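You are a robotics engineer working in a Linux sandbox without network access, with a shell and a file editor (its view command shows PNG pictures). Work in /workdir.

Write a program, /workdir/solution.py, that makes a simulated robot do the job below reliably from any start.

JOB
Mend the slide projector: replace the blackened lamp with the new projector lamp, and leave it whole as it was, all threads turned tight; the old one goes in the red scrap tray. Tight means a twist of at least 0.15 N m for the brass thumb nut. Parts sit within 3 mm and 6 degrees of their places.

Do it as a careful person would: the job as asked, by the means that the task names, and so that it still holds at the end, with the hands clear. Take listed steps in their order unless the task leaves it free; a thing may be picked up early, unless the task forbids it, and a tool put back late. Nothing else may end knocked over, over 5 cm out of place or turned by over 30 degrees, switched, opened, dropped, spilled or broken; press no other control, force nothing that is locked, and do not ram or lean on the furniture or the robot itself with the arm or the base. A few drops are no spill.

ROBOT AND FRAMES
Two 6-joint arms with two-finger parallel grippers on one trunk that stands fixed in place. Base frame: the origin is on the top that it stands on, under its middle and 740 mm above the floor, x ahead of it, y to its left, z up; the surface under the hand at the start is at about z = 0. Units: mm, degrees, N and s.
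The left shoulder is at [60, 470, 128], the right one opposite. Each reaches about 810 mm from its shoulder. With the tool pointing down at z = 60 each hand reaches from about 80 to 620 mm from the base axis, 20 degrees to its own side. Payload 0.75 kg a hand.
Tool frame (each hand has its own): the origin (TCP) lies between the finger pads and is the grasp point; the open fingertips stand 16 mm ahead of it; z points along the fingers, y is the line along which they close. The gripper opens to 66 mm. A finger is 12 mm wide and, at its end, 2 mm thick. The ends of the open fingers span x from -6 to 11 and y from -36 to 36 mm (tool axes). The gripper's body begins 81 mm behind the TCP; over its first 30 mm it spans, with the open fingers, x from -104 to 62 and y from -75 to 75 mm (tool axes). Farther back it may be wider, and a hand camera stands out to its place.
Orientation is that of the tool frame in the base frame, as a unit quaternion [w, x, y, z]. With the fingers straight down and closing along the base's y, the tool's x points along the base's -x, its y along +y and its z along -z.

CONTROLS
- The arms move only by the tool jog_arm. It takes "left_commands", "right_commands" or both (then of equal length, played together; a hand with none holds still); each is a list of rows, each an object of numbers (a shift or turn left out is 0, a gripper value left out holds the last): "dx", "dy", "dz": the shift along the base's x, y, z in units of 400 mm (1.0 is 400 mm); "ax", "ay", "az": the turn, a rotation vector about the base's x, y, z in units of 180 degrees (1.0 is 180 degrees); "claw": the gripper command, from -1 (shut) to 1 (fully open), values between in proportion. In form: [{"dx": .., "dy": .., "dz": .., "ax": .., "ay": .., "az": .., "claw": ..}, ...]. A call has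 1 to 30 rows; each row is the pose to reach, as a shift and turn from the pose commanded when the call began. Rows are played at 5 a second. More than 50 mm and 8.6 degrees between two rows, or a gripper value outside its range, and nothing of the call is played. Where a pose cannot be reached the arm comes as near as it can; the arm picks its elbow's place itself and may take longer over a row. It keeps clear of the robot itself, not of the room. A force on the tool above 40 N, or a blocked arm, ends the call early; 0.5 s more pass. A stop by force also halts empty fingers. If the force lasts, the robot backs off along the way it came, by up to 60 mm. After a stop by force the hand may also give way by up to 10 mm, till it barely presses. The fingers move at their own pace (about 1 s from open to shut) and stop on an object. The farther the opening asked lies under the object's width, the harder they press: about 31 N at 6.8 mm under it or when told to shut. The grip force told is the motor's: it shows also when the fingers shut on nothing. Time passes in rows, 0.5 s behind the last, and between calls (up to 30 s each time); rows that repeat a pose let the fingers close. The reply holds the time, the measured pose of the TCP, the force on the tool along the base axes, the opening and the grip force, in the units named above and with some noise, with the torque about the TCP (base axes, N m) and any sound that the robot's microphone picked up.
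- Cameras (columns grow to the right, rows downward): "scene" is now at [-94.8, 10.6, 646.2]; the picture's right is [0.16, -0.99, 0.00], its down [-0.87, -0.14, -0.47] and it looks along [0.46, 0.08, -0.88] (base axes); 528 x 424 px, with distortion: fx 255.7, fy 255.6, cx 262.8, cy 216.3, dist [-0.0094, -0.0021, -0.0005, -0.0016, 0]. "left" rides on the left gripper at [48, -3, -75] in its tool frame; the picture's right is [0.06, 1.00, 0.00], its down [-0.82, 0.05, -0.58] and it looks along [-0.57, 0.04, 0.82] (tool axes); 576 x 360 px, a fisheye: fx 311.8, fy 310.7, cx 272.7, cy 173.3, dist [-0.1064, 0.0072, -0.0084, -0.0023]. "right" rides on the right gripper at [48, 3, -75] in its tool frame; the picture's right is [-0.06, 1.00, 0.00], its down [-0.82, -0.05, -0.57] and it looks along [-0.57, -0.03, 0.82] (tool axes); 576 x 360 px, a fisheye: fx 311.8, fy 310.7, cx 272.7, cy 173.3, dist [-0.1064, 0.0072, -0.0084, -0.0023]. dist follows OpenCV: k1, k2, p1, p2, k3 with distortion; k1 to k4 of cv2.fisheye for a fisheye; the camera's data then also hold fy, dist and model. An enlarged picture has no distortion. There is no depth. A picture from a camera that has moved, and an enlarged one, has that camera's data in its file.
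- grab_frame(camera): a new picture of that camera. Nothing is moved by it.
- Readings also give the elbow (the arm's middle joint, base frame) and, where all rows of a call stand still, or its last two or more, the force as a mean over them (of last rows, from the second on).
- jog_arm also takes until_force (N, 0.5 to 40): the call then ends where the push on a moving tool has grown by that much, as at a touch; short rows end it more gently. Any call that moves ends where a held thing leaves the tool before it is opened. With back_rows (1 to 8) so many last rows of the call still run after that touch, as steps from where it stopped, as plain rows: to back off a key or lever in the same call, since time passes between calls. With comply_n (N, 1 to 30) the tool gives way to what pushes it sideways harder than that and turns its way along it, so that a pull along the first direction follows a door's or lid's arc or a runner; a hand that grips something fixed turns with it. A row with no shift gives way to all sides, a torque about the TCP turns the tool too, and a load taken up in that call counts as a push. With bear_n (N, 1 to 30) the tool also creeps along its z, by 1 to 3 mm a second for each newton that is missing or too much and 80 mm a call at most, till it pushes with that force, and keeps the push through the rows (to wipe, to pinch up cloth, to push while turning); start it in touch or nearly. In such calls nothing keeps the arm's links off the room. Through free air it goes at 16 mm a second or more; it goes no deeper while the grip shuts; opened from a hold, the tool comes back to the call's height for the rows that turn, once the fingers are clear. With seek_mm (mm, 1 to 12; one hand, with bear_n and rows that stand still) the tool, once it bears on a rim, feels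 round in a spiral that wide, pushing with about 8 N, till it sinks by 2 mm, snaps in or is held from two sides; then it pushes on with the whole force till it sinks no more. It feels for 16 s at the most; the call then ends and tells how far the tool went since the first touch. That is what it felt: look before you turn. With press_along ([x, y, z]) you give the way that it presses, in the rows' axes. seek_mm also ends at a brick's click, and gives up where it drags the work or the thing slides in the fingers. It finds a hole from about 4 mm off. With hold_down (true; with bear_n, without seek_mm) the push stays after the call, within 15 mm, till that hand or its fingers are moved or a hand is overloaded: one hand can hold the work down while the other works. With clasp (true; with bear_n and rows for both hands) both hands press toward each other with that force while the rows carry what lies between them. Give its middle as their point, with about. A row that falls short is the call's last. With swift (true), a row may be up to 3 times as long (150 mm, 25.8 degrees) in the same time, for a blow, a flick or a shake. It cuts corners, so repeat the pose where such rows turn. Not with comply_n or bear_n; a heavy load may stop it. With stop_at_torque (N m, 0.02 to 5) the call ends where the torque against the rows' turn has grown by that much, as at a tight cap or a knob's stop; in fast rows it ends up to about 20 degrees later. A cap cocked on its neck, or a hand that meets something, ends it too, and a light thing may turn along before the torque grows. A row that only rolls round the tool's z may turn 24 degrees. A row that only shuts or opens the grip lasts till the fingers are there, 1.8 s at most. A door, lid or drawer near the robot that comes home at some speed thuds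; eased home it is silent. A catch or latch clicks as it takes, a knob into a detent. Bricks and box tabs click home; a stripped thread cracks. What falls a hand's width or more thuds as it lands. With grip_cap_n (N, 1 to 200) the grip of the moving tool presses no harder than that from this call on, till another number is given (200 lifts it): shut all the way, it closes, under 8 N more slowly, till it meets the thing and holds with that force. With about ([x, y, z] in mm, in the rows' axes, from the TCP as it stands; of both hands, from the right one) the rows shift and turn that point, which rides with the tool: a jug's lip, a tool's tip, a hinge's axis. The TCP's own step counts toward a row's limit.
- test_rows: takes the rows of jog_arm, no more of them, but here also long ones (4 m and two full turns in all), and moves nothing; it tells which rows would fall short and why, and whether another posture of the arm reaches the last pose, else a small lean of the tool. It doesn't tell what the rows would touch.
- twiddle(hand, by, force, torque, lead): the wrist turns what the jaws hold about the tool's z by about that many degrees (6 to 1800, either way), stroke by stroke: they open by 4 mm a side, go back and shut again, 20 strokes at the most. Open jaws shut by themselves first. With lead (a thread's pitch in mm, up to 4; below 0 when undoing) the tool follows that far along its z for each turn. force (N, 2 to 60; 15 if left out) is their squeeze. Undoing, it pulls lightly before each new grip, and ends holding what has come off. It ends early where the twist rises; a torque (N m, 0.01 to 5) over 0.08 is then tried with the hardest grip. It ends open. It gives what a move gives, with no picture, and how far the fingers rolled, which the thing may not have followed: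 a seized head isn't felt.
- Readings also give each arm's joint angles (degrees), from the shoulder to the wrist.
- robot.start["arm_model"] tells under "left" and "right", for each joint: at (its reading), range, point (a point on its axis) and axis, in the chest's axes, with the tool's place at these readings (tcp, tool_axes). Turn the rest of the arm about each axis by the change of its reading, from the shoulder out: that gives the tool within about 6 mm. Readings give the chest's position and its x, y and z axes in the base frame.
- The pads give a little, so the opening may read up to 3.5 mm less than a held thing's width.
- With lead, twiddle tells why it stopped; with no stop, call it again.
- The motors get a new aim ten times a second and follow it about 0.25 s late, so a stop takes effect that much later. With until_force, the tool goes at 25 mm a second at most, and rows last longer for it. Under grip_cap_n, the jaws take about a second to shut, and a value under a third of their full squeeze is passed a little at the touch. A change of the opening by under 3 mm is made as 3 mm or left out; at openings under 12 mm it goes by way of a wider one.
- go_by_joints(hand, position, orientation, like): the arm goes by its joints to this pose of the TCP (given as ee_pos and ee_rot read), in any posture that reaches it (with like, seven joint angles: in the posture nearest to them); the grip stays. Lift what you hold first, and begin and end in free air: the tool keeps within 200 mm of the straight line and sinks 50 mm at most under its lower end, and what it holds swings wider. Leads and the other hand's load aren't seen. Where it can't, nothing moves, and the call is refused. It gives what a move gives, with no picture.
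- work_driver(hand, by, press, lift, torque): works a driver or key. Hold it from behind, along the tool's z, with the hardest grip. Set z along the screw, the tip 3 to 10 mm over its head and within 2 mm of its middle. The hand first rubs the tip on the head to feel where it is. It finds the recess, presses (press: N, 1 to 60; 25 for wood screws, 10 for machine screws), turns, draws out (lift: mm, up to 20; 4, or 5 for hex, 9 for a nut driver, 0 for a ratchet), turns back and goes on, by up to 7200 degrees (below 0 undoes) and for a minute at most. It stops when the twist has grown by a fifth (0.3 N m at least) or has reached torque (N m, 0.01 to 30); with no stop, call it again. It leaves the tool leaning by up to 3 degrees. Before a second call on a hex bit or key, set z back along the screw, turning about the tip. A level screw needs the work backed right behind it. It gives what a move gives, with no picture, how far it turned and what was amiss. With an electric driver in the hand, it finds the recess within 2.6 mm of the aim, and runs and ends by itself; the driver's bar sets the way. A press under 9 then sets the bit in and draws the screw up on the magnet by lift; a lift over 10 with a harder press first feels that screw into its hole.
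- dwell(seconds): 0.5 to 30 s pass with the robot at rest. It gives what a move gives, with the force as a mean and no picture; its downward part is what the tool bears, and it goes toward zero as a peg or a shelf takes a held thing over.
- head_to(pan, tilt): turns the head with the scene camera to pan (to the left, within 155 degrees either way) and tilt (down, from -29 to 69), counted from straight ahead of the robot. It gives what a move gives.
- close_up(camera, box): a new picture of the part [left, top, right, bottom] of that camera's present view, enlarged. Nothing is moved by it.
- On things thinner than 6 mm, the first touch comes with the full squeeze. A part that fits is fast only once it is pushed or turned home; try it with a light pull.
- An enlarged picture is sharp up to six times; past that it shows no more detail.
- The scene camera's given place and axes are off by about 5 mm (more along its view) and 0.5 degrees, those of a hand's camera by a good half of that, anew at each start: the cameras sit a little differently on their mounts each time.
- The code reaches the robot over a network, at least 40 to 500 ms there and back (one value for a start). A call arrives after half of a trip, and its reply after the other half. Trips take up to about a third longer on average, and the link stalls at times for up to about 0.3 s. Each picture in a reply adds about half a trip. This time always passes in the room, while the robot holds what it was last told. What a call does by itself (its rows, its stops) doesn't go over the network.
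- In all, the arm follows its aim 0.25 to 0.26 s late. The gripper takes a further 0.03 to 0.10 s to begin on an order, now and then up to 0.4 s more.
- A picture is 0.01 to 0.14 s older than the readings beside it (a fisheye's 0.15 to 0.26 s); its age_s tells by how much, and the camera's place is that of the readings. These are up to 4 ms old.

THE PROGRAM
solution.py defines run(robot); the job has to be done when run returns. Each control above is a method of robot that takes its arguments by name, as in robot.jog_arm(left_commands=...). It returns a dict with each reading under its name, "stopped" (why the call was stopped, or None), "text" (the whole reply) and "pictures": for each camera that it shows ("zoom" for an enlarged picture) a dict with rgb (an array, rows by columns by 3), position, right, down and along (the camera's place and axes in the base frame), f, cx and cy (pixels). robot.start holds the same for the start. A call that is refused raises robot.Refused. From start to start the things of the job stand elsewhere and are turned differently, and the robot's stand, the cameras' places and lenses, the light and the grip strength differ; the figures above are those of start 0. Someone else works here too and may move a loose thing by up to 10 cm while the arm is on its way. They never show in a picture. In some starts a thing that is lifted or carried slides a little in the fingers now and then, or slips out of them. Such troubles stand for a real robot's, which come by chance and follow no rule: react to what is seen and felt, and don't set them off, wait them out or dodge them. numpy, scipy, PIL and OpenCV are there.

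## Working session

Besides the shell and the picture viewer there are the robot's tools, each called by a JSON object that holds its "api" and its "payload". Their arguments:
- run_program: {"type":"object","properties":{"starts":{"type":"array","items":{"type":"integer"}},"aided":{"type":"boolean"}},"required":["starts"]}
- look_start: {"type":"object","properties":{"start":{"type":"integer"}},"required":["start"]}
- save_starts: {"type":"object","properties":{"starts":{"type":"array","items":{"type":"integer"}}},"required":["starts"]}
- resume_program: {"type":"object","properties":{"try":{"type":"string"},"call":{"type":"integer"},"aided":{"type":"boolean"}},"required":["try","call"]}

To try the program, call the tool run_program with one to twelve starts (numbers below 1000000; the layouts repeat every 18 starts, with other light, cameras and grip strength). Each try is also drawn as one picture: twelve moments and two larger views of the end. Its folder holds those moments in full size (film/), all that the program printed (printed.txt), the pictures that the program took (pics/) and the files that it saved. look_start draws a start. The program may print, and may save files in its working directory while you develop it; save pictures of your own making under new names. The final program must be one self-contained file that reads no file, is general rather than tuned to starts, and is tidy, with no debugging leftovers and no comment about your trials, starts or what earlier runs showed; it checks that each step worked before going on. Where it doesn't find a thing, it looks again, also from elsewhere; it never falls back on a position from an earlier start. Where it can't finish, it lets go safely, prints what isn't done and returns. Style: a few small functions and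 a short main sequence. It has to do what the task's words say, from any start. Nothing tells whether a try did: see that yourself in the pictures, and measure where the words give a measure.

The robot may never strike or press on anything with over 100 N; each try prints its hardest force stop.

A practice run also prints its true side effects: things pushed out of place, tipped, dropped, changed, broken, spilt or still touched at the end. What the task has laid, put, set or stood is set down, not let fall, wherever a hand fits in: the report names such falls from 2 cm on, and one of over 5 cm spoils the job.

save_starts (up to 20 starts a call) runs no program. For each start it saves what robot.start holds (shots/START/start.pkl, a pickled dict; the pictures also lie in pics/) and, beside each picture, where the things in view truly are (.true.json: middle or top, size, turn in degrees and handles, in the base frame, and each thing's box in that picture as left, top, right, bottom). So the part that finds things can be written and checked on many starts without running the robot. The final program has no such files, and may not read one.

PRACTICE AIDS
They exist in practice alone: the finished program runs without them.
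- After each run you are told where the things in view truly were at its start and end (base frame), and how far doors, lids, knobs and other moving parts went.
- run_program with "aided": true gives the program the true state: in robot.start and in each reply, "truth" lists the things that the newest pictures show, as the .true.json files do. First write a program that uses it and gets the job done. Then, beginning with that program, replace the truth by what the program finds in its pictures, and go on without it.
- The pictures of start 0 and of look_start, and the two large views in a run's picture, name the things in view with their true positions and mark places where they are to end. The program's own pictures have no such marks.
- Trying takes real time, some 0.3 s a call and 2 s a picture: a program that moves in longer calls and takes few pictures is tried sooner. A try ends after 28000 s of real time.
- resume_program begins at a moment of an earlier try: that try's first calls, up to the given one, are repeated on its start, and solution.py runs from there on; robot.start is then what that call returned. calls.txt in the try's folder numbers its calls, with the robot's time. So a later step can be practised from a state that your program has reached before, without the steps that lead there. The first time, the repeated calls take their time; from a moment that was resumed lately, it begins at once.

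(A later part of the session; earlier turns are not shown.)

```bash
cd /workdir && awk '/STEP 9/,/STEP 10/' runs/038_start200024/log.txt | grep -E 'feel<lower_in|<seat|MISFIT|PRINT|inhand' | grep -v -E 'swing<|let_go|settle|go<lower_in' | sed -E 's/ j6 [-0-9]+//; s/ Mz.*//; s/<lower_in<seat//' | cut -c1-140 | awk 'NR<=48'
```

```text
   -> heat baffle [121.4  79.8  36.4] axis [-0.    0.01  1.  ] yaw -9 inhand [-0.8 -1.1  1.5] [-0.01  0.   -1.  ] err [-1.4  0.2 -0.4] tilt 
  FIT67 r look 0.99 n450 0.1s  | heat baffle 0.99 [-0.1  0.1  0.1 -0.2  0.3 -0.2]
   -> heat baffle [306.2 -51.2 194.5] axis [0.   0.01 1.  ] yaw 102 inhand [-1.  -1.1  1.6] [-0. -0. -1.] err [-2.2 -0.8 -0.5] tilt [0]
  FIT68 r sight 0.92 n868 0.1s cam [ 0.6  0.8 -0.1  0.1 -0.1 -0. ] | heat baffle 0.99 [-0.1 -0.  -0.   0.  -0.   0.1]
583.5 r go<feel<lower_in P[  1.1  -0.9 192.7] ln[-0.2  0. ] lag[ 0.7 -1.7 17.9  0.3] F[4.7, 10.1, 0.1]
584.5 r go<feel<lower_in P[  1.3  -1.  191.2] ln[-0.1 -0.1] lag[ 0.5 -1.8 16.5  0.3] F[5.4, 8.1, 3.0]
585.6 r go<feel<lower_in P[  1.4  -1.4 188.5] ln[-0.  -0.2] lag[ 0.2 -1.9 16.2  0.2] F[4.9, 7.2, 1.5]
586.5 r go<feel<lower_in P[  1.4  -1.5 188.1] ln[ 0.  -0.1] lag[-0.1 -1.7 15.8  0.3] F[3.7, 6.9, 1.9]
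  FIT69 r sight 0.92 n896 0.1s cam [ 0.6 -0.1 -0.3 -0.1 -0.1 -0.1] | heat baffle 1.00 [ 0.   0.  -0.  -0.  -0.  -0.1]
590.6 r go<feel<lower_in P[  1.3  -1.  180. ] ln[ 0.  -0.3] lag[ 1.6 -0.1  4.4 -0.1] F[-3.9, -5.1, 1.4]
591.4 r go<feel<lower_in P[  1.3  -1.1 180. ] ln[ 0.  -0.3] lag[ 1.5 -0.   1.4 -0.7] F[-1.2, -0.8, 7.4]
  FIT70 r sight 0.93 n908 0.1s cam [ 0.1 -0.3  0.4 -0.  -0.   0. ] | heat baffle 0.99 [ 0.   0.  -0.2 -0.4 -0.  -0. ]
598.1 r go<feel<lower_in P[  1.1  -1.4 179.7] ln[-0.2 -0.5] lag[-1.3  2.   4.6  0.1] F[3.7, 3.9, 8.5]
599.0 r go<feel<lower_in P[  1.1  -1.4 179.6] ln[-0.1 -0.7] lag[-1.4  2.   1.9  0.7] F[2.1, 2.6, 10.3]
  FIT71 r sight 0.92 n896 0.1s cam [ 0.   0.2  0.1  0.  -0.1 -0. ] | heat baffle 1.00 [ 0.   0.  -0.1 -0.3  0.  -0.1]
606.5 r go<feel<lower_in P[  1.5  -1.7 180.4] ln[-0.3 -0.9] lag[ 5.7 -0.6  4.2  0.1] F[-5.4, -5.0, 2.3]
607.6 r go<feel<lower_in P[  1.5  -1.6 179.6] ln[-0.4 -0.7] lag[ 4.4  0.3  2.1 -0.1] F[-1.3, -0.4, 7.5]
  FIT72 r sight 0.93 n892 0.1s cam [ 0.6  0.5  0.3  0.1 -0.2 -0. ] | heat baffle 1.00 [ 0.  0.  0.  0.  0. -0.]
615.1 r go<feel<lower_in P[  1.6   0.7 179.9] ln[-0.2 -0.8] lag[-3.9  1.6 18.7 -0. ] F[5.8, 7.4, 1.0]
616.2 r go<feel<lower_in P[  1.5   0.8 180.1] ln[ 0.1 -1.2] lag[-3.4  1.7 15.1 -0. ] F[5.8, 7.3, 3.6]
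  FIT73 r sight 0.93 n894 0.1s cam [-0.2 -0.1 -0.4 -0.   0.  -0. ] | heat baffle 1.00 [-0.  -0.  -0.   0.1  0.  -0. ]
623.2 r go<feel<lower_in P[  1.7  -1.7 179.8] ln[-0.5 -0.5] lag[-4.4  7.2  2.7  1.1] F[-0.9, -5.7, 8.3]
624.6 r go<feel<lower_in P[  1.6  -1.6 179.9] ln[-0.  -0.8] lag[-5.2  5.7 14.3  0.9] F[4.9, 2.5, 4.7]
  FIT74 r sight 0.92 n892 0.1s cam [ 0.1 -0.2 -0.6 -0.  -0.  -0. ] | heat baffle 1.00 [ 0.1  0.   0.  -0.2  0.2 -0.2]
631.7 r go<feel<lower_in P[  1.2  -0.9 182.5] ln[ 0.5 -0.9] lag[-0.1 -1.5 14.8 -0.5] F[3.3, 4.9, 0.7]
632.8 r go<feel<lower_in P[  1.   -1.4 180.3] ln[ 0.4 -1.1] lag[ 0.5 -2.  14.  -0.3] F[4.3, 6.1, 4.9]
PRINT Trouble: the heat baffle does not go in lower_in<seat<put_on
  FIT75 r look 0.99 n454 0.1s  | heat baffle 0.99 [ 0.1 -0.  -0.  -0.   0.  -0.1]
   -> heat baffle [306.5 -50.9 192. ] axis [-0.  0.  1.] yaw 102 inhand [-0.8 -1.2  1.3] [ 0.   -0.01 -1.  ] err [-1.5 -1.1 -1. ] tilt [1]
  FIT76 r sight 0.91 n856 0.1s cam [ 0.1  0.5  0.6  0.1 -0.1  0. ] | heat baffle 0.99 [-0.1 -0.  -0.   0.1  0.   0.1]
638.7 r go<feel<lower_in P[  1.2  -0.5 191.3] ln[ 0.4 -0.8] lag[-0.1 -0.6 17.7 -0.6] F[4.0, 7.0, 1.0]
640.6 r go<feel<lower_in P[  0.5  -0.6 184.6] ln[-0.2 -0.4] lag[ 1.7  1.5  7.2 -0.2] F[-2.3, -3.4, -1.6]
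642.2 r go<feel<lower_in P[  0.5  -1.1 184.7] ln[-0.2 -0.7] lag[-0.3 -0.2 19.5  0.1] F[1.8, 2.9, -3.0]
  FIT77 r sight 0.92 n892 0.1s cam [-0.   0.  -0.2 -0.1  0.1 -0. ] | heat baffle 1.00 [ 0. -0.  0.  0. -0.  0.]
649.1 r go<feel<lower_in P[  1.3  -1.2 180.2] ln[ 0.2 -0.8] lag[-0.9  2.   4.   0.2] F[2.0, 1.1, 5.9]
650.2 r go<feel<lower_in P[  1.3  -1.2 180.1] ln[ 0.3 -0.9] lag[-1.1  2.2  1.1 -0.3] F[1.9, 1.8, 12.0]
  FIT78 r sight 0.91 n892 0.1s cam [-0.  -0.1  0.2  0.   0.   0. ] | heat baffle 1.00 [ 0.   0.  -0.  -0.2  0.1 -0.1]
653.9 r go<feel<lower_in P[  0.7  -1.1 181.1] ln[ 0.4 -0.9] lag[-5.4  3.  17.4  0.4] F[5.8, 6.7, 0.5]
655.8 r go<feel<lower_in P[  1.1  -1.3 179.7] ln[ 0.4 -1.4] lag[-3.8  3.7  1.9  0.8] F[3.4, 2.5, 12.0]
656.9 r go<feel<lower_in P[  1.1  -1.3 179.7] ln[ 0.5 -1.4] lag[-4.8  4.4 -1.   0.7] F[1.9, -0.9, 12.0]
  FIT79 r sight 0.91 n894 0.1s cam [ 0.   0.3 -0.   0.  -0.  -0. ] | heat baffle 1.00 [ 0.   0.   0.1 -0.2  0.3 -0. ]
664.3 r go<feel<lower_in P[  1.6  -1.5 180. ] ln[ 0.3 -1. ] lag[ 4.5 -0.1  2.3 -0.9] F[0.0, -0.9, 6.9]
665.7 r go<feel<lower_in P[  1.4  -1.4 180.1] ln[ 0.7 -1.3] lag[ 3.6 -1.3 13.4 -0.8] F[1.7, 4.8, 4.4]
  FIT80 r sight 0.92 n891 0.1s cam [-0.  -0.2 -0.3  0.  -0.  -0. ] | heat baffle 1.00 [ 0.   0.  -0.  -0.1  0.  -0. ]
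673.5 r go<feel<lower_in P[  1.    0.2 180. ] ln[ 0.7 -1.5] lag[-5.2  6.1  4.1  0.3] F[0.6, -4.5, 2.8]
674.4 r go<feel<lower_in P[  1.    0.2 179.9] ln[ 0.7 -1.5] lag[-5.2  6.1  1.2  0.9] F[1.2, -2.5, 8.8]
  FIT81 r sight 0.92 n893 0.2s cam [-0.1  0.1  0.6  0.   0.   0. ] | heat baffle 1.00 [ 0.   0.   0.   0.1  0.1 -0.1]
677.4 r go<feel<lower_in P[  1.6  -1.5 181.6] ln[ 0.7 -1.1] lag[ 0.   2.  16.7 -0.2] F[3.5, 4.3, 2.7]
```

```bash
cd /workdir && awk '/STEP 4/,/STEP 5/' runs/038_start200030/log.txt | cut -c1-200 | head -16
```

```text
===== STEP 4 take_off ['heat baffle'] t 254.8 cpu 8
256.1 l jaws<grip<pick B[303.3 402.1 191.7] ln[ 1.  -0.4] j6 76 lag[ 1.9 -0.5  6.3 -0. ] F[-0.2, 0.3, -1.7] Mz-0.01 w25.6/0.0  
258.0 l swing<swing<reach P[  1.8   0.6 217.8] ln[0.1 0.1] j6 77 lag F[-0.8, 4.4, -2.5] Mz0.01 w25.6/0.1  
  FIT28 l sight<measure<grip 0.95 n984 0.1s cam [ 0.4 -1.2  1.7 -0.   0.1  0.1] | heat baffle 1.00 [ 0.1 -0.1 -0.4 -0.   0.2  0. ]
259.1 l jaws<grip<pick P[  2.2   0.1 216.6] ln[0.  0.3] j6 77 lag[-0.9 -3.   6.9 -0.4] F[-0.8, 4.0, -2.6] Mz0.05 w25.6/0.1  
260.3 l go<reach<grip P[  2.2  -1.  182.1] ln[-0.2  0.1] j6 77 lag[ 1.4 -0.1  2.9 -0.1] F[-0.5, -0.8, 1.3] Mz0.09 w25.6/0.1  
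  FIT29 l sight<measure<grip 0.97 n749 0.1s cam [-0.5  0.5 -0.6 -0.1 -0.   0. ] | heat baffle 1.00 [ 0.1 -0.1 -0.2 -0.1 -0.  -0. ]
261.4 l go<settle<grip P[  2.2  -0.5 182.2] ln[-0.2  0.2] j6 77 lag[ 1.2  0.8  8.5 -0.1] F[1.3, -5.1, 0.3] Mz0.04 w25.6/0.1  
262.4 l go<feel<grip P[  2.5  -0.1 175. ] ln[-0.2 -0.2] j6 77 lag[ 1.3  0.3  6.5 -0.1] F[0.6, -3.6, 1.3] Mz0.06 w25.6/0.0  
263.4 l go<feel<grip P[  3.3   0.1 164.2] ln[-0.2 -0.2] j6 77 lag[ 0.8 -0.8  1.9 -0.1] F[0.2, -0.4, 1.6] Mz0.09 w25.6/0.0  
264.2 l go<feel<grip P[  3.2   0.3 158.8] ln[-0.2 -0.2] j6 77 lag[-2.1 -1.7 -0.2  0.2] F[0.1, -1.6, 10.5] Mz-0.03 w26.0/1.4  
265.3 l jaws<grasp<grip P[  3.2   0.6 158.8] ln[-0.2 -0.3] j6 77 lag[-2.1 -2.  -0.2  0.2] F[1.0, -0.4, 9.6] Mz-0.02 w11.2/33.4  
266.1 l jaws<grasp<grip P[  3.1   0.6 158.8] ln[-0.2 -0.3] j6 77 lag[-2.  -2.  -0.2  0.2] F[0.5, 0.1, 9.8] Mz-0.06 w11.2/32.5  
268.3 l go<lift_out<pick P[  2.5   1.1 166.4] ln[-0.4 -0.1] j6 77 lag[-0.3 -4.  14.9  0.1] F[0.1, 0.3, -4.2] Mz0.0 w11.2/32.4  
269.9 l go<lift_out<pick P[  3.2   0.2 204.8] ln[-0.3  0.2] j6 77 lag[-0.6 -1.5 14.7  0.1] F[1.4, -0.3, -3.4] Mz-0.07 w11.2/32.9  
  FIT30 l look<lift_out<pick 0.98 n467 0.1s  | heat baffle 1.00 [-0.3  0.4 -1.3 -0.1  0.3 -0.1]
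```

```bash
cd /workdir && for s in 200024 200028; do awk '/STEP 10/,/STEP 11/' runs/038_start$s/log.txt | grep -E 'go<feel<seat|go<seat|MISFIT|PRINT|inhand|sight<lower' | sed -E 's/ j6 [-0-9]+//; s/ Mz.*//; s/<lower_in<seat//; s/axis.*inhand/inhand/' | cut -c1-130 | awk '/go<feel<seat/{l=$0; next} {if(l!="")print l; l=""; print}' | grep -v -E 'FIT.*hood 0.9. \[[-0. 1234]*\]$' ; echo; done
```

```text
   -> hood [ 217.3 -238.6  103.1] inhand [  0.5   1.1 128.9] [ 0.21 -0.   -0.98] err [-4.3 -0.4 -0.1] tilt [0]
   -> hood [302.  -51.7 257.6] inhand [  0.5   1.1 129. ] [ 0.21  0.   -0.98] err [-2.  -0.3  0.4] tilt [1]
  FIT104 r sight 0.93 n389 0.1s cam [-0.3 -0.7  0.1  0.1  0.   0. ] | hood 1.00 [-0.  0.  0.  0. -0.  0.]
872.0 r go<seat<put_on P[ -4.8   0.9 184.1] ln[11.9  0.2] lag[-3.9  1.7 22.2  0.8] F[5.7, 7.6, -2.3]
876.0 r go<feel<seat P[ -5.1   0.9 181.9] ln[12.2 -0.2] lag[-2.2  3.6  4.5  0.6] F[0.6, -1.8, 5.7]
876.9 r go<seat<put_on P[ -5.1   0.9 181.9] ln[12.2 -0.2] lag[-2.2  3.7  9.3  0.6] F[-1.7, -4.1, -2.0]
878.0 r jaws<let_go<seat P[ -3.7   1.8 181.9] ln[12.5  0.1] lag[-1.1  2.4  9.1  0.6] F[1.4, 1.4, 1.1]
879.6 r go<let_go<seat P[-12.3   1.  223.2] ln[12.6 -0.2] lag[ 1.8 -1.2 20.2 -0.2] F[-1.1, 0.7, -2.3]
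MISFIT hood [3.5 0.3] [0.09 1.35 3.37 0.01 0.26 0.08] err [-1.9 -0.6  1. ] tilt [0]
PRINT Trouble: the hood does not sit right put_on
   -> hood [304.4 -51.2 261.4] inhand [ -0.8   1.  130.4] [ 0.2   0.   -0.98] err [-2.4  0.2 -0.4] tilt [0]
   -> hood [304.7 -50.7 257.5] inhand [ -0.7   1.  130.4] [ 0.2   0.   -0.98] err [-1.7 -0.3 -0.5] tilt [0]
  FIT111 r sight 0.95 n390 0.1s cam [-0.  -0.6  0.8 -0.   0.   0. ] | hood 1.00 [-0.  0. -0. -0.  0.  0.]
  FIT112 r sight 0.98 n463 0.1s cam [-0.2  0.4  0.7  0.  -0.  -0. ] | hood 1.00 [-0.1 -0.   0.   0.  -0.1  0.1]
  FIT113 r sight 0.94 n464 0.1s cam [-0.3  0.1  0.6  0.2  0.1 -0. ] | hood 1.00 [-0.1 -0.   0.1  0.  -0.   0.1]
937.1 r go<seat<put_on P[ -6.2   0.9 183.5] ln[11.8 -0.1] lag[-1.9  2.2 10.   0.1] F[-0.4, -0.3, -1.8]
939.3 r go<feel<seat P[ -6.2   0.9 183.2] ln[12.1 -0.4] lag[-1.6  2.2  4.3  0.5] F[2.0, 0.5, 10.3]
940.1 r go<seat<put_on P[ -6.1   0.9 183.2] ln[12.2 -0.5] lag[-1.6  2.2  8.5  0.4] F[2.3, 2.0, 5.3]
941.2 r jaws<let_go<seat P[ -5.    0.2 183. ] ln[12.4 -0.7] lag[-2.1  1.   8.4  0.3] F[1.7, 2.4, 1.9]
943.0 r go<let_go<seat P[-13.5   2.9 223.7] ln[12.5 -0.7] lag[ 2.5 -1.5 19.  -0.3] F[-0.9, 0.7, -3.0]
MISFIT hood [3.5 0.4] [-0.01  1.19  3.38  0.01  0.34  0.15] err [-2.  -0.7  1. ] tilt [1]
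PRINT Trouble: the hood does not sit right put_on
   -> hood [304.9 -53.4 258.4] inhand [  2.3  -1.  133.2] [ 0.36 -0.   -0.93] err [-1.9 -0.6 -0.4] tilt [1]
   -> hood [305.5 -50.6 259.8] inhand [  2.3  -1.  133.2] [ 0.36 -0.   -0.93] err [-1.5 -0.4 -0.8] tilt [0]
986.2 r go<seat<put_on P[ -1.1  -0.5 188.5] ln[20.5 -0.1] lag[1.7 1.1 9.  0. ] F[-0.4, 0.0, -1.0]
989.4 r go<feel<seat P[ -1.1  -0.8 186.8] ln[20.8 -0.3] lag[-2.5  3.5  3.6  0.6] F[1.5, -2.2, 7.7]
990.3 r go<seat<put_on P[ -1.1  -0.8 186.8] ln[20.8 -0.3] lag[-2.8  3.4  8.9  0.5] F[4.3, 1.8, 6.3]
991.4 r jaws<let_go<seat P[  0.1  -0.5 185.8] ln[20.9 -0.4] lag[-2.4  2.3  9.4  0.5] F[2.6, 2.6, 2.3]
993.1 r go<let_go<seat P[-13.7   1.9 223.1] ln[20.9 -0.5] lag[ 2.8 -1.5 20.4 -0.3] F[0.7, 1.4, -2.7]
MISFIT hood [0.8 0.3] [-0.89 -0.94  0.16  0.1   0.11  0.22] err [-2.4 -0.7  0.2] tilt [0]

   -> hood [ -58.4 -257.4  103.6] inhand [  0.5  -0.5 129.8] [ 0.01  0.   -1.  ] err [ 5.4 -4.6 -0.6] tilt [0]
   -> hood [174.6 -84.3 258.5] inhand [  0.6  -0.7 129.9] [ 0.01 -0.   -1.  ] err [ 2.4 -2.7  1.5] tilt [0]
653.5 r go<seat<put_on P[  2.6   0.1 185.5] ln[0.4 0.1] lag[2.4 0.4 5.6 0. ] F[-0.4, 0.3, -0.6]
656.5 r go<feel<seat P[  2.7  -0.4 183.2] ln[ 0.7 -0.1] lag[2.1 0.5 1.1 0. ] F[-0.8, 0.8, 10.5]
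657.3 r go<seat<put_on P[  2.7  -0.4 183.2] ln[ 0.7 -0.1] lag[1.8 0.1 5.9 0. ] F[-1.8, -1.9, 0.6]
658.3 r jaws<let_go<seat P[  2.9  -3.  182.8] ln[ 0.8 -0.4] lag[-0.8  0.4  5.6  0.1] F[0.3, 1.8, 3.0]
659.9 r go<let_go<seat P[  2.9  -2.8 224.4] ln[ 0.8 -0.4] lag[-0.4  0.5 16.7  0.2] F[0.0, -0.4, -3.1]
MISFIT hood [4.  0.8] [-0.93 -1.15  3.92  0.05  0.77  0.08] err [ 2.5 -2.3  0.4] tilt [0]
PRINT Trouble: the hood does not sit right put_on
   -> hood [171.4 -85.2 264.7] inhand [  0.6  -0.6 129.7] [ 0.  0. -1.] err [ 2.6 -1.8 -0.7] tilt [0]
   -> hood [172.9 -81.9 253.6] inhand [  0.6  -0.6 129.7] [ 0.  0. -1.] err [ 2.1 -1.1 -1.6] tilt [1]
698.5 r go<seat<put_on P[  2.6  -0.6 185.5] ln[0.1 0. ] lag[ 1.7  0.3  5.4 -0.3] F[-0.6, 0.7, -1.4]
700.3 r go<feel<seat P[  2.7  -0.5 184.5] ln[ 0.1 -0.1] lag[ 1.6  0.4  2.3 -0.3] F[0.3, 1.6, 10.6]
701.1 r go<seat<put_on P[  2.7  -0.6 184.5] ln[ 0.1 -0.1] lag[ 1.3 -0.2  5.8 -0.3] F[-0.6, 0.0, 3.9]
702.1 r jaws<let_go<seat P[  2.6  -5.9 184.3] ln[ 0.2 -0.5] lag[-3.9  0.8  5.6  0.3] F[0.9, 0.5, 2.4]
703.7 r go<let_go<seat P[  2.8  -4.7 225.8] ln[ 0.3 -0.4] lag[-1.5  1.  16.8  0.3] F[0.0, -0.5, -4.3]
MISFIT hood [4.2 0.5] [-0.67 -1.36  4.08 -0.03  0.54  0.08] err [ 2.3 -3.1  0.3] tilt [0]
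PRINT Trouble: the hood does not sit right put_on
   -> hood [173.3 -84.3 265.5] inhand [  0.9  -0.6 129.7] [ 0.01 -0.   -1.  ] err [ 2.7 -1.7 -2.5] tilt [0]
   -> hood [173.8 -83.8 257.8] inhand [  1.   -0.7 129.7] [ 0.01  0.   -1.  ] err [ 2.2 -1.2 -1.8] tilt [0]
739.3 r go<seat<put_on P[  3.3  -0.4 184.5] ln[-0.1  0.1] lag[-1.1  1.2  6.   0.4] F[-0.2, -0.4, -1.4]
742.7 r go<feel<seat P[  4.2  -0.1 180.8] ln[ 0.7 -0.1] lag[ 2.6 -0.6 -0.5 -0.5] F[0.4, 3.3, 11.7]
743.5 r go<seat<put_on P[  4.2  -0.1 180.9] ln[ 0.7 -0.1] lag[ 2.1  0.2  5.4 -0.4] F[-0.4, 0.4, 2.1]
744.5 r jaws<let_go<seat P[  4.2  -6.4 180.5] ln[ 0.8 -0.6] lag[-4.1  1.1  5.2  0.3] F[1.4, 2.4, 3.3]
746.1 r go<let_go<seat P[  4.8  -4.5 222.2] ln[ 1.  -0.5] lag[-0.8  0.7 16.9  0.2] F[0.1, 0.8, -2.6]
MISFIT hood [1.  0.4] [ 0.58 -1.18 -0.05  0.03  0.37  0.06] err [ 2.4 -3.   0.4] tilt [0]
```

```bash
cd /workdir && awk '/STEP 4/,/STEP 5/' runs/038_start200030/log.txt | cut -c1-200 | grep -B9 -A6 PRINT
```

```text
275.8 l go<put<park B[122.  281.6  33.1] ln[0.3 0. ] j6 78 lag[-0.1 -2.3  0.1 -0.3] F[-0.8, -0.1, 1.2] Mz0.07 w11.2/32.7  
276.7 l go<feel<put B[122.4 280.5  29.9] ln[0.3 0. ] j6 77 lag[ 1.1 -1.2  0.7  0. ] F[-0.3, 0.0, 1.1] Mz0.04 w11.2/33.1  
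277.7 l go<feel<put B[122.6 280.5  27.2] ln[0.3 0. ] j6 77 lag[ 0.9 -1.2  0.8  0. ] F[-1.4, -0.7, 1.1] Mz0.08 w11.2/33.1  
278.7 l go<feel<put B[122.8 280.3  24.6] ln[0.3 0. ] j6 77 lag[ 0.7 -1.   0.9  0.2] F[-1.1, -0.1, 0.9] Mz0.05 w11.2/32.7  
279.7 l go<feel<put B[122.8 280.3  22. ] ln[0.2 0.2] j6 78 lag[ 0.6 -0.9  1.   0.5] F[-0.1, 0.3, 1.1] Mz-0.08 w11.2/33.0  
280.5 l go<feel<put B[122.8 279.6  20.9] ln[ 0.3 -0.6] j6 77 lag[-0.4 -2.3  2.9 -0.2] F[1.5, -3.3, 0.4] Mz0.02 w11.2/33.2  
281.7 l go<feel<put B[122.7 279.5  20.6] ln[ 0.6 -0.4] j6 78 lag[-0.1 -0.2 -2.7  0.2] F[-1.4, 9.1, 23.7] Mz-0.18 w11.2/33.6  
282.7 l go<feel<put B[122.7 279.5  20.5] ln[ 0.6 -0.4] j6 78 lag[ 0.8  0.1 -5.1  0.2] F[-4.3, 9.1, 35.4] Mz0.01 w11.2/33.1  
283.4 l go<put<park B[122.8 279.5  20.7] ln[ 0.6 -0.4] j6 78 lag[ 1.7 -4.5  3.3  0. ] F[1.9, 0.7, 5.8] Mz-0.05 w11.2/32.8 stopped in row 1 (left hand): the force on the tool passed its limit at 40 N (
PRINT Trouble: the left arm was stopped: stopped in row 1 (left hand): the force on the tool passed its limit at 40 N (the readings are from after the stop); the commanded pose is now the measured one
285.1 l go<back_off<recover B[122.5 279.6  45.2] ln[ 0.5 -0.3] j6 77 lag[ 2.5 -7.5  8.   0.1] F[0.2, 0.3, -5.4] Mz0.01 w11.2/33.3  ['stops so far: 1, the hardest at 40 N']
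286.0 l swing<swing<put B[122.8 279.3  64.6] ln[ 0.5 -0.3] j6 77 lag F[-1.0, -0.6, -4.4] Mz0.07 w11.2/33.1  ['stops so far: 1, the hardest at 40 N']
  FIT32 l look<put<park 0.97 n464 0.1s  | heat baffle 1.00 [ 0.  -0.  -0.1  0.2  0.4  0.1]
   -> heat baffle [120.1 279.   54.2] axis [0.01 0.01 1.  ] yaw 5 inhand [0.1 0.2 3.3] [ 0.01 -0.   -1.  ] err [ 1.9  1.  -2.2] tilt [0]
287.5 l go<put<park B[122.4 279.8  32.9] ln[0.6 0.2] j6 78 lag[ 0.1 -0.6  0.1  0.3] F[0.2, -1.0, 0.7] Mz-0.04 w11.2/33.6  ['stops so far: 1, the hardest at 40 N']
288.5 l go<feel<put B[122.6 279.9  30.5] ln[0.6 0.2] j6 78 lag[-0.1 -0.4 -0.   0.4] F[0.2, -0.9, 1.1] Mz-0.05 w11.2/32.9  ['stops so far: 1, the hardest at 40 N']
```

```bash
cd /workdir && wc -l src/*.py && cat src/h_handle.py
```

```text
  142 src/a_geom.py
  321 src/b_fit.py
   59 src/c_kin.py
  183 src/d_shapes.py
  313 src/e_arm.py
  226 src/f_bench.py
  182 src/g_moves.py
  419 src/h_handle.py
  111 src/i_main.py
 1956 total


# ---------------------------------------------------------------- taking and putting

GAP = 14        # how much wider than a thing the jaws open
CLEAR = 186     # the height at which a part is clear of the projector's posts


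def turned(holds, angles):
    """The holds on a round thing, turned about its axis."""
    return [Hold(spin(2, a) @ hold.T, hold.width) for hold in holds for a in angles]


def by_top(thing):
    """Whether a thing is held along its axis."""
    return thing.T[2, 2] < -0.8


def square(thing):
    """Count a held round thing's turn anew, so that it is held as by the first of its holds."""
    if not thing.period:
        tool, hold = inv(thing.T), (thing.holds if by_top(thing) else thing.side_holds)[0].T
        axis = 1 if by_top(thing) else 2
        thing.T = thing.T @ spin(2, bearing(tool[:, axis]) - bearing(hold[:, axis]))


def best_hold(bench, arm, thing, holds, lift, at=None, other=None):
    """The first hold with room, and the postures at it and 26 and 60 mm before it."""
    def rate(hold):
        tool = (thing.now() if at is None else at) @ hold.T
        if arm.postures([tool, raised(tool, lift)]) is not None:
            return rate_path(bench, arm, [backed(tool, d) for d in (0, 26, 60)], hold.width + GAP, [thing], other)
    return choose(holds, rate, 'take the ' + thing.name, 0 if thing.on or thing.upright() else 4)


def holds_for(thing):
    """The ways to take a thing as it stands or lies."""
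    if thing.upright():
        return turned(thing.holds, (0, 45, -45) if thing.on is None and not thing.period else (0,))
    up = thing.now()[2]
    return turned(thing.side_holds, bearing(-up) + np.array([0, 10, -10]) if up[2] > -0.8 else range(0, 360, 30))


def measure(bench, arm, thing, doubt):
    """Tells whether the hand's camera sees the thing about where it is thought to be."""
    if thing.on is bench.projector:
        bench.sight(arm, thing)
        return True
    if thing is bench.new and bench.board.T is not None and norm(bench.board.middle() - thing.middle()) < 90:
        bench.look(arm, bench.board, doubt)
    return bench.look(arm, thing, doubt) > SURE


def grip(bench, arm, thing, holds=None, lift=30):
    """Come up to a thing, looking at it on the way, and close the jaws on it."""
    far = 2
    for _ in range(6):
        hold, qs = best_hold(bench, arm, thing, holds or holds_for(thing), lift)
        before = thing.now()
        arm.jaws(hold.width + GAP)
        reach(bench, arm, backed(before @ hold.T, (0, 26, 60)[far]), qs[far])
        if not measure(bench, arm, thing, 7. if far == 2 else 2.):
            if thing.on is not None:
                raise Trouble('the %s is not to be seen' % thing.name)
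            find(bench, thing, arm)
            far = 2
        elif far == 1 and norm(thing.middle() - apply(before, thing.centre)) < 5:
            break
        else:
            far = 1 if norm(thing.middle() - apply(before, thing.centre)) < 25 else 2
    else:
        raise Trouble('the %s does not keep still' % thing.name)
    tool = thing.now() @ hold.T
    arm.settle(backed(tool, 26), 1.)
    short = arm.feel(tool, tool[:3, 2], 4, step=9)
    if short > 7:
        raise Trouble('the fingers met something at the ' + thing.name)
    arm.settle(backed(tool, (short + 1) * (short > 2)), 1., tries=2)
    arm.grasp(thing, hold.width)
    square(thing)


def pick(bench, arm, thing):
    lift = CLEAR - thing.seat[2, 3] if thing.on is bench.projector else 30
    grip(bench, arm, thing, lift=lift)
    lift_out(bench, arm, lift)


def lift_out(bench, arm, lift):
    tool = arm.now()
    arm.go(raised(tool, 9), 3)
    arm.settle(raised(tool, 9), 1., tries=3)
    arm.go(raised(tool, lift), 8)
    if arm.now()[2, 3] < tool[2, 3] + lift - 8:
        raise Trouble('the %s does not come free' % arm.held.name)
    bench.look(arm, arm.held, 1.)


def let_go(arm, onto):
    thing = arm.release(onto)
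    arm.jaws(arm.span + GAP)
    arm.go(backed(arm.now(), 40), 12)
    return thing


def best_place(bench, arm, thing, in_hand, places):
    """The first place with room, and the postures at it and over it."""
    def rate(place):
        tool = place @ inv(in_hand)
        down = rate_path(bench, arm, [tool, raised(tool, 45)], skip=[thing], width=arm.span if arm.held else 32)
        if down and down[0] > -4:
            away = rate_path(bench, arm, [tool, backed(tool, 60)], (arm.span if arm.held else 32) + GAP, [thing])
            return away and (min(down[0], away[0]), down[1])
    return choose(places, rate, 'put the %s down' % thing.name)


def put(bench, arm, places, beyond=16):
    """Set what the arm holds down at the first of the places that has room."""
    thing = arm.held
    place, qs = best_place(bench, arm, thing, thing.T, places)
    swing(bench, arm, qs[-1])
    bench.look(arm, thing, 1.)
    tool = place @ inv(thing.T)
    arm.go(raised(tool, 14), 10)
    arm.adapt()
    arm.feel(tool, -UP, 3, beyond)
    arm.go(raised(arm.now(), -0.5))
    let_go(arm, None)
    if not thing.upright():
        thing.T = thing.resting(thing.middle(), bearing(thing.T[:, 2]), thing.rests[-1])


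def check(bench, arm, thing, doubt):
    """Measure a thing on the table; search for it if it is not about where it should be."""
    if bench.look(arm, thing, doubt) < SURE:
        find(bench, thing, arm)


def parking(bench, arm, near, others=()):
    """Poses for the held thing on the bare table, clear of everything, the nearest first; the others must reach them too."""
    thing = arm.held
    rest = np.eye(4) if thing.T[2, 2] < -0.5 else thing.rests[-1]
    cells = np.argwhere(bench.bare[::2, ::2] > np.sort(thing.size)[1] / 2 + 8) * 2 * CELL + CORNER
    out = np.array([np.linalg.norm(cells - a.chain.shoulder[:2], axis=1) for a in (arm, *others)])
    cost = np.linalg.norm(cells - near[:2], axis=1) + 3 * np.maximum(out.max(0) - 440, 0) + 3 * np.maximum(240 - out[0], 0)
    shapes = bench.obstacles(arm) + bench.reserved
    cost += 4 * np.maximum(np.sort(thing.size)[1] / 2 + 60 - bench.clearance(np.c_[cells, np.full(len(cells), 5)], shapes), 0)
    yaw = bearing(thing.now()[:, 1]) - 90 - bearing(thing.middle() - arm.chain.shoulder)
    for cell in cells[np.argsort(cost)][np.sort(cost) < 900]:
        for turn in (0, 45, -45, 90, -90, 135, -135, 180):
            place = thing.resting(cell, yaw + turn + bearing(cell - arm.chain.shoulder[:2]), rest)
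            room = bench.clearance(apply(place, thing.skin), shapes).min()
            if room > 22:
                yield place
            elif room < 8:
                break


def park(bench, arm, shared=False):
    """Set the held thing down near the projector or, if shared, where both arms reach it."""
    thing = arm.held
    put(bench, arm, parking(bench, arm, np.array([300, 0]), bench.arms) if shared else parking(bench, arm, bench.projector.now()[:3, 3]))
    check(bench, arm, thing, 4.)


def hand_over(bench, giver, holds):
    """Pass a round thing to the other arm; one of the two holds it by its top, the other by its side."""
    thing, taker = giver.held, bench.other(giver)
    top_turns, side_turns = np.array([0, 180, 90, -90, 45, -45, 135, -135]) - 70, (0, 25, -25)
    upper, turns, holds = (giver, top_turns, turned(holds, side_turns)) if by_top(thing) else (taker, side_turns, turned(holds, top_turns))

    def rate(at):
        for turn in turns:
            tool = at @ spin(2, turn) @ inv(thing.T)
            mine = rate_path(bench, giver, [backed(tool, 40), tool], other=[])
            if mine and mine[0] > 10:
                try:
                    hold, qs = best_hold(bench, taker, thing, holds, 0, at, giver.shapes(mine[1][-1]))
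                except Trouble:
                    continue
                return bench.room(giver, mine[1], giver.span + GAP, [thing], taker.shapes(qs[0], hold.width)), mine[1]

    spots = [np.array(p, float) for p in product((260, 330, 190), (0, 70, -70), (290, 340))]
    meetings = [flat(*p, bearing(upper.chain.shoulder - p)) @ spin(1, lean) @ pose(-50 * UP) for lean in (45, 30, 60) for p in spots]
    rest(bench, taker)
    at, qs = choose(meetings, rate, 'pass the %s on' % thing.name)
    swing(bench, giver, qs[-1])
    bench.look(giver, thing, 1.)
    thing.T = thing.T @ spin(2, bearing((inv(thing.now()) @ at)[:, 0]))
    grip(bench, taker, thing, holds, 0)
    giver.held = None
    giver.jaws(giver.span + GAP)
    giver.go(backed(giver.now(), 45), 12)
    rest(bench, giver)
    bench.look(taker, thing, 1.)


def can_take(bench, arm, thing):
    try:
        return best_hold(bench, arm, thing, holds_for(thing), 30, other=[])
    except Trouble:
        return None


def pick_up(bench, arm, thing):
    """Take a thing from the table: with this arm if it can, else with the other."""
    arm = arm if can_take(bench, arm, thing) else bench.other(arm)
    rest(bench, bench.other(arm))
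    pick(bench, arm, thing)


def fetch(bench, thing):
    """Get a thing from the table into the main arm's hand, held by its top. The lamp is passed on; others are stood up first."""
    main, helper = bench.main, bench.other(bench.main)
    for _ in range(10):
        if thing.on is main and by_top(thing):
            return
        if thing.on is helper and thing is bench.new and apply(inv(thing.T), TIPS)[2] < 49:
            hand_over(bench, helper, thing.holds[:1])
        elif thing.on is not None:
            park(bench, thing.on, shared=True)
        else:
            pick_up(bench, helper if thing is bench.new else main, thing)
    raise Trouble('the %s does not get into the hand' % thing.name)


def tray_places(bench, lamp, in_hand, leans):
    """Poses of a lamp that touches the tray's floor, its top raised by one of these angles and the jaws level."""
    for lean, yaw, turn in product(leans, sorted(range(0, 360, 15), key=lambda a: abs(wrap(a, 180))), (90, 270)):
        T = spin(2, yaw) @ spin(1, 90 - lean) @ spin(2, turn - bearing(in_hand[1]))
        peg = -40 * unit(T[:3, 2] * (1, 1, 0))
        yield bench.tray.now() @ pose(peg + (3 - apply(T, lamp.corners)[:, 2].min()) * UP) @ T


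LEANS = (25, 33, 41)


def reserve(bench):
    """Keep the room free that the hands will need at the tray and at the new lamp."""
    arm, in_hand, qs = bench.main, inv(bench.old.holds[0].T), []
    with suppress(Trouble):
        qs.append((arm, best_place(bench, arm, bench.old, in_hand, tray_places(bench, bench.old, in_hand, LEANS))[1]))
    qs += [(arm, taken[1]) for arm in bench.arms for taken in [can_take(bench, arm, bench.new)] if taken]
    bench.reserved = [shape for arm, some in qs for q in some[::len(some) - 1] for shape in arm.shapes(q)[:4]]


def scrap(bench, arm):
    """Lay the held lamp in the tray, leaning if it is held by its top, and look where it comes to rest."""
    lamp, tray = arm.held, bench.tray
    rest(bench, bench.other(arm))
    peer(bench, arm, tray.middle(), 230)
    check(bench, arm, tray, 8.)
    put(bench, arm, tray_places(bench, lamp, lamp.T, LEANS if by_top(lamp) else (0,)), 6)
    peer(bench, arm, tray.middle(), 230)
    check(bench, arm, tray, 8.)
    check(bench, arm, lamp, 14.)


def in_tray(bench, thing):
    return thing.on is None and np.all(np.abs(apply(inv(bench.tray.now()), thing.middle())) < (55, 40, 40))


# ---------------------------------------------------------------- fitting parts

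SEARCH = [(0, 0), (0, 0), (1.5, 0), (-1.5, 0), (0, 1.5), (0, -1.5)]


def seat_pose(bench, part, turn, height=0.):
    """The tool's pose when the part in its hand is so high over its seat."""
    return raised(bench.projector.now(), height) @ part.seat @ spin(2, turn) @ inv(part.T)


def lower_in(bench, arm, turns):
    """Bring the held part over its seat, and down through all that it must fit. Returns its turn."""
    part = arm.held
    heights = np.linspace(0, CLEAR - part.seat[2, 3], 3)
    turn, qs = choose(turns, lambda a: rate_path(bench, arm, [seat_pose(bench, part, a, h) for h in heights], None, [part]),
                      'fit the ' + part.name)
    swing(bench, arm, qs[-1])
    bench.look(arm, part, 1.)
    for mouth in part.mouths:
        lead = apply(part.T, (0, 0, 0))
        for x, y in SEARCH:
            aim = lambda height: pose((x, y, 0)) @ seat_pose(bench, part, turn, height)
            arm.go(aim(mouth + 6), 6)
            arm.adapt()
            bench.sight(arm)
            arm.settle(aim(mouth + 3), 0.7, lead)
            if arm.feel(aim(mouth - 4), -UP, 3.5, 2, 3) < 1.5:
                break
        else:
            raise Trouble('the %s does not go in' % part.name)
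    return turn


def snap_in(arm):
    for _ in range(12):
        if arm.snapped:
            return
        arm.press(2.5)
    raise Trouble('the lamp does not snap in')


def seat(bench, arm):
    part = arm.held
    jaws = bearing(part.T[1])
    turn = lower_in(bench, arm, [0] if part.period else [bearing(hold.T[:, 1]) - jaws for hold in part.holds[:4]])
    arm.go(seat_pose(bench, part, turn, 5), 5)
    arm.feel(seat_pose(bench, part, turn), -UP, 4, 6)
    if part is bench.new:
        snap_in(arm)
    arm.go(raised(arm.now(), -0.5))
    let_go(arm, bench.projector)
    if part is bench.new:
        part.T = part.seat


def misfit(bench, arm, part):
    """By the camera: how far a part is off its seat, in mm and degrees."""
    bench.sight(arm, part)
    off = gap(part.seat, part.T)
    far = (apply(part.T, part.centre) - apply(part.seat, part.centre)) * (0.6, 0.6, 0.3 if part is bench.new else 1)
    return norm(far), norm(off[3:] * (1, 1, part.period > 0))


# ---------------------------------------------------------------- thumb nuts

NUT_GAP = 33        # the jaws' opening over a nut; the hood's handle is near
TIGHT = 0.15        # N m


def strokes(bench, arm, nut):
    """The ends of the widest turn that the wrist has room for over a nut, as turns of the nut's hold."""
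    tool = bench.projector.now() @ nut.seat
    hold, q = choose(nut.holds, lambda h: (lambda q: None if q is None else (0, q))(arm.posture(tool @ h.T)), 'turn a nut')
    angles = np.arange(-160, 161, 10)
    rooms = bench.rooms(arm, [np.r_[q[:5], a] for a in angles], NUT_GAP, [nut, bench.hood])
    label, _ = ndimage.label(rooms > np.clip(rooms.max() - 2, -5, 0))
    run = angles[label == 1 + np.argmax(np.bincount(label, minlength=2)[1:])]
    if len(run) < 7:
        raise Trouble('there is no room to turn a nut')
    return [Hold(hold.T @ spin(2, q[5] - a), hold.width) for a in run[[0, -1]]], float(run[-1] - run[0])


def onto_nut(bench, arm, nut, hold):
    arm.jaws(NUT_GAP)
    above = backed(nut.now() @ hold.T, 30)
    reach(bench, arm, above, arm.posture(above))
    bench.sight(arm, nut)
    nut.T = raised(nut.seat, max(nut.T[2, 3] - nut.seat[2, 3], 0))
    tool = nut.now() @ hold.T
    arm.settle(backed(tool, 22), 1.)
    if arm.feel(tool, -UP, 4, step=8) > 3:
        raise Trouble('the fingers met something at a nut')


def spin_nut(arm, nut, by, **options):
    """Shut the jaws on a nut and turn it, following its thread of 1 mm. Tells whether a twist stopped the turn."""
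    start = arm.q[5]
    stopped = arm.roll(by, by / 360, 0, **options)
    if arm.width < 15:
        lose(nut)
    nut.T = raised(nut.seat, max(nut.T[2, 3] - nut.seat[2, 3] + (arm.q[5] - start) / 360, 0))
    return stopped


def unscrew(bench, arm, nut):
    (hold, _), sweep = strokes(bench, arm, nut)
    onto_nut(bench, arm, nut, hold)
    for _ in range(int(14 * 360 / sweep)):
        arm.settle(nut.now() @ hold.T, 1., (0, 0, 0), 3)
        spin_nut(arm, nut, -sweep, grip_cap_n=nut.squeeze)
        if nut.T[2, 3] > nut.seat[2, 3] + 6:
            tool, aim = arm.now(), arm.aim
            arm.go(raised(tool, 4))
            if arm.now()[2, 3] > tool[2, 3] + 2:
                nut.T = raised(nut.T, arm.now()[2, 3] - tool[2, 3])
                arm.grasp(nut, hold.width)
                square(nut)
                return lift_out(bench, arm, 25)
            arm.rows([gap(arm.aim, aim)])
        arm.roll(sweep, 0, NUT_GAP)
    raise Trouble('a thumb nut does not come off')


def screw_on(bench, arm, nut):
    (_, hold), sweep = strokes(bench, arm, nut)
    if nut.on is arm:
        turn = lower_in(bench, arm, [bearing(hold.T[:, 1]) - bearing(nut.T[1])])
        arm.feel(seat_pose(bench, nut, turn), -UP, 2, 0, 1.5)
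        arm.release(bench.projector)
    else:
        onto_nut(bench, arm, nut, hold)
    start, down, twists = arm.q[5], False, np.zeros(0)
    for _ in range(int(14 * 360 / sweep) + 6):
        if down:
            twists = np.r_[twists, tighten(arm, min(sweep, 90))]
            if twists[-1] > 1.75 * TIGHT or np.sum(twists > 1.2 * TIGHT) > 2:
                return arm.go(backed(arm.now(), 35), 12)
            down = twists[-1] > 0.6 * TIGHT
        else:
            down = spin_nut(arm, nut, sweep, grip_cap_n=12, stop_at_torque=0.06)
        arm.roll(arm.q[5] - start, 0, NUT_GAP)
        arm.settle(nut.now() @ hold.T, 1., (0, 0, 0), 3)
    raise Trouble('a thumb nut does not get tight')


def tighten(arm, most, step=5):
    """With the hardest grip, turn on till the nut is well tight or the fingers slip. Returns the twist, less the wrist's friction."""
    idle = np.mean([arm.twist(step) for _ in range(3)])
    arm.jaws(0, grip_cap_n=200)
    arm.jaws(0)
    felt, start = [0, 0], arm.now()
    for _ in range(int(most / step) - 3):
        felt.append(arm.twist(step) - idle)
        if np.mean(felt[-3:]) > 1.85 * TIGHT or norm(gap(start, arm.now())[:2]) > 3:
            break
    arm.jaws(NUT_GAP)
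    return np.convolve(felt, np.ones(3) / 3).max()
```

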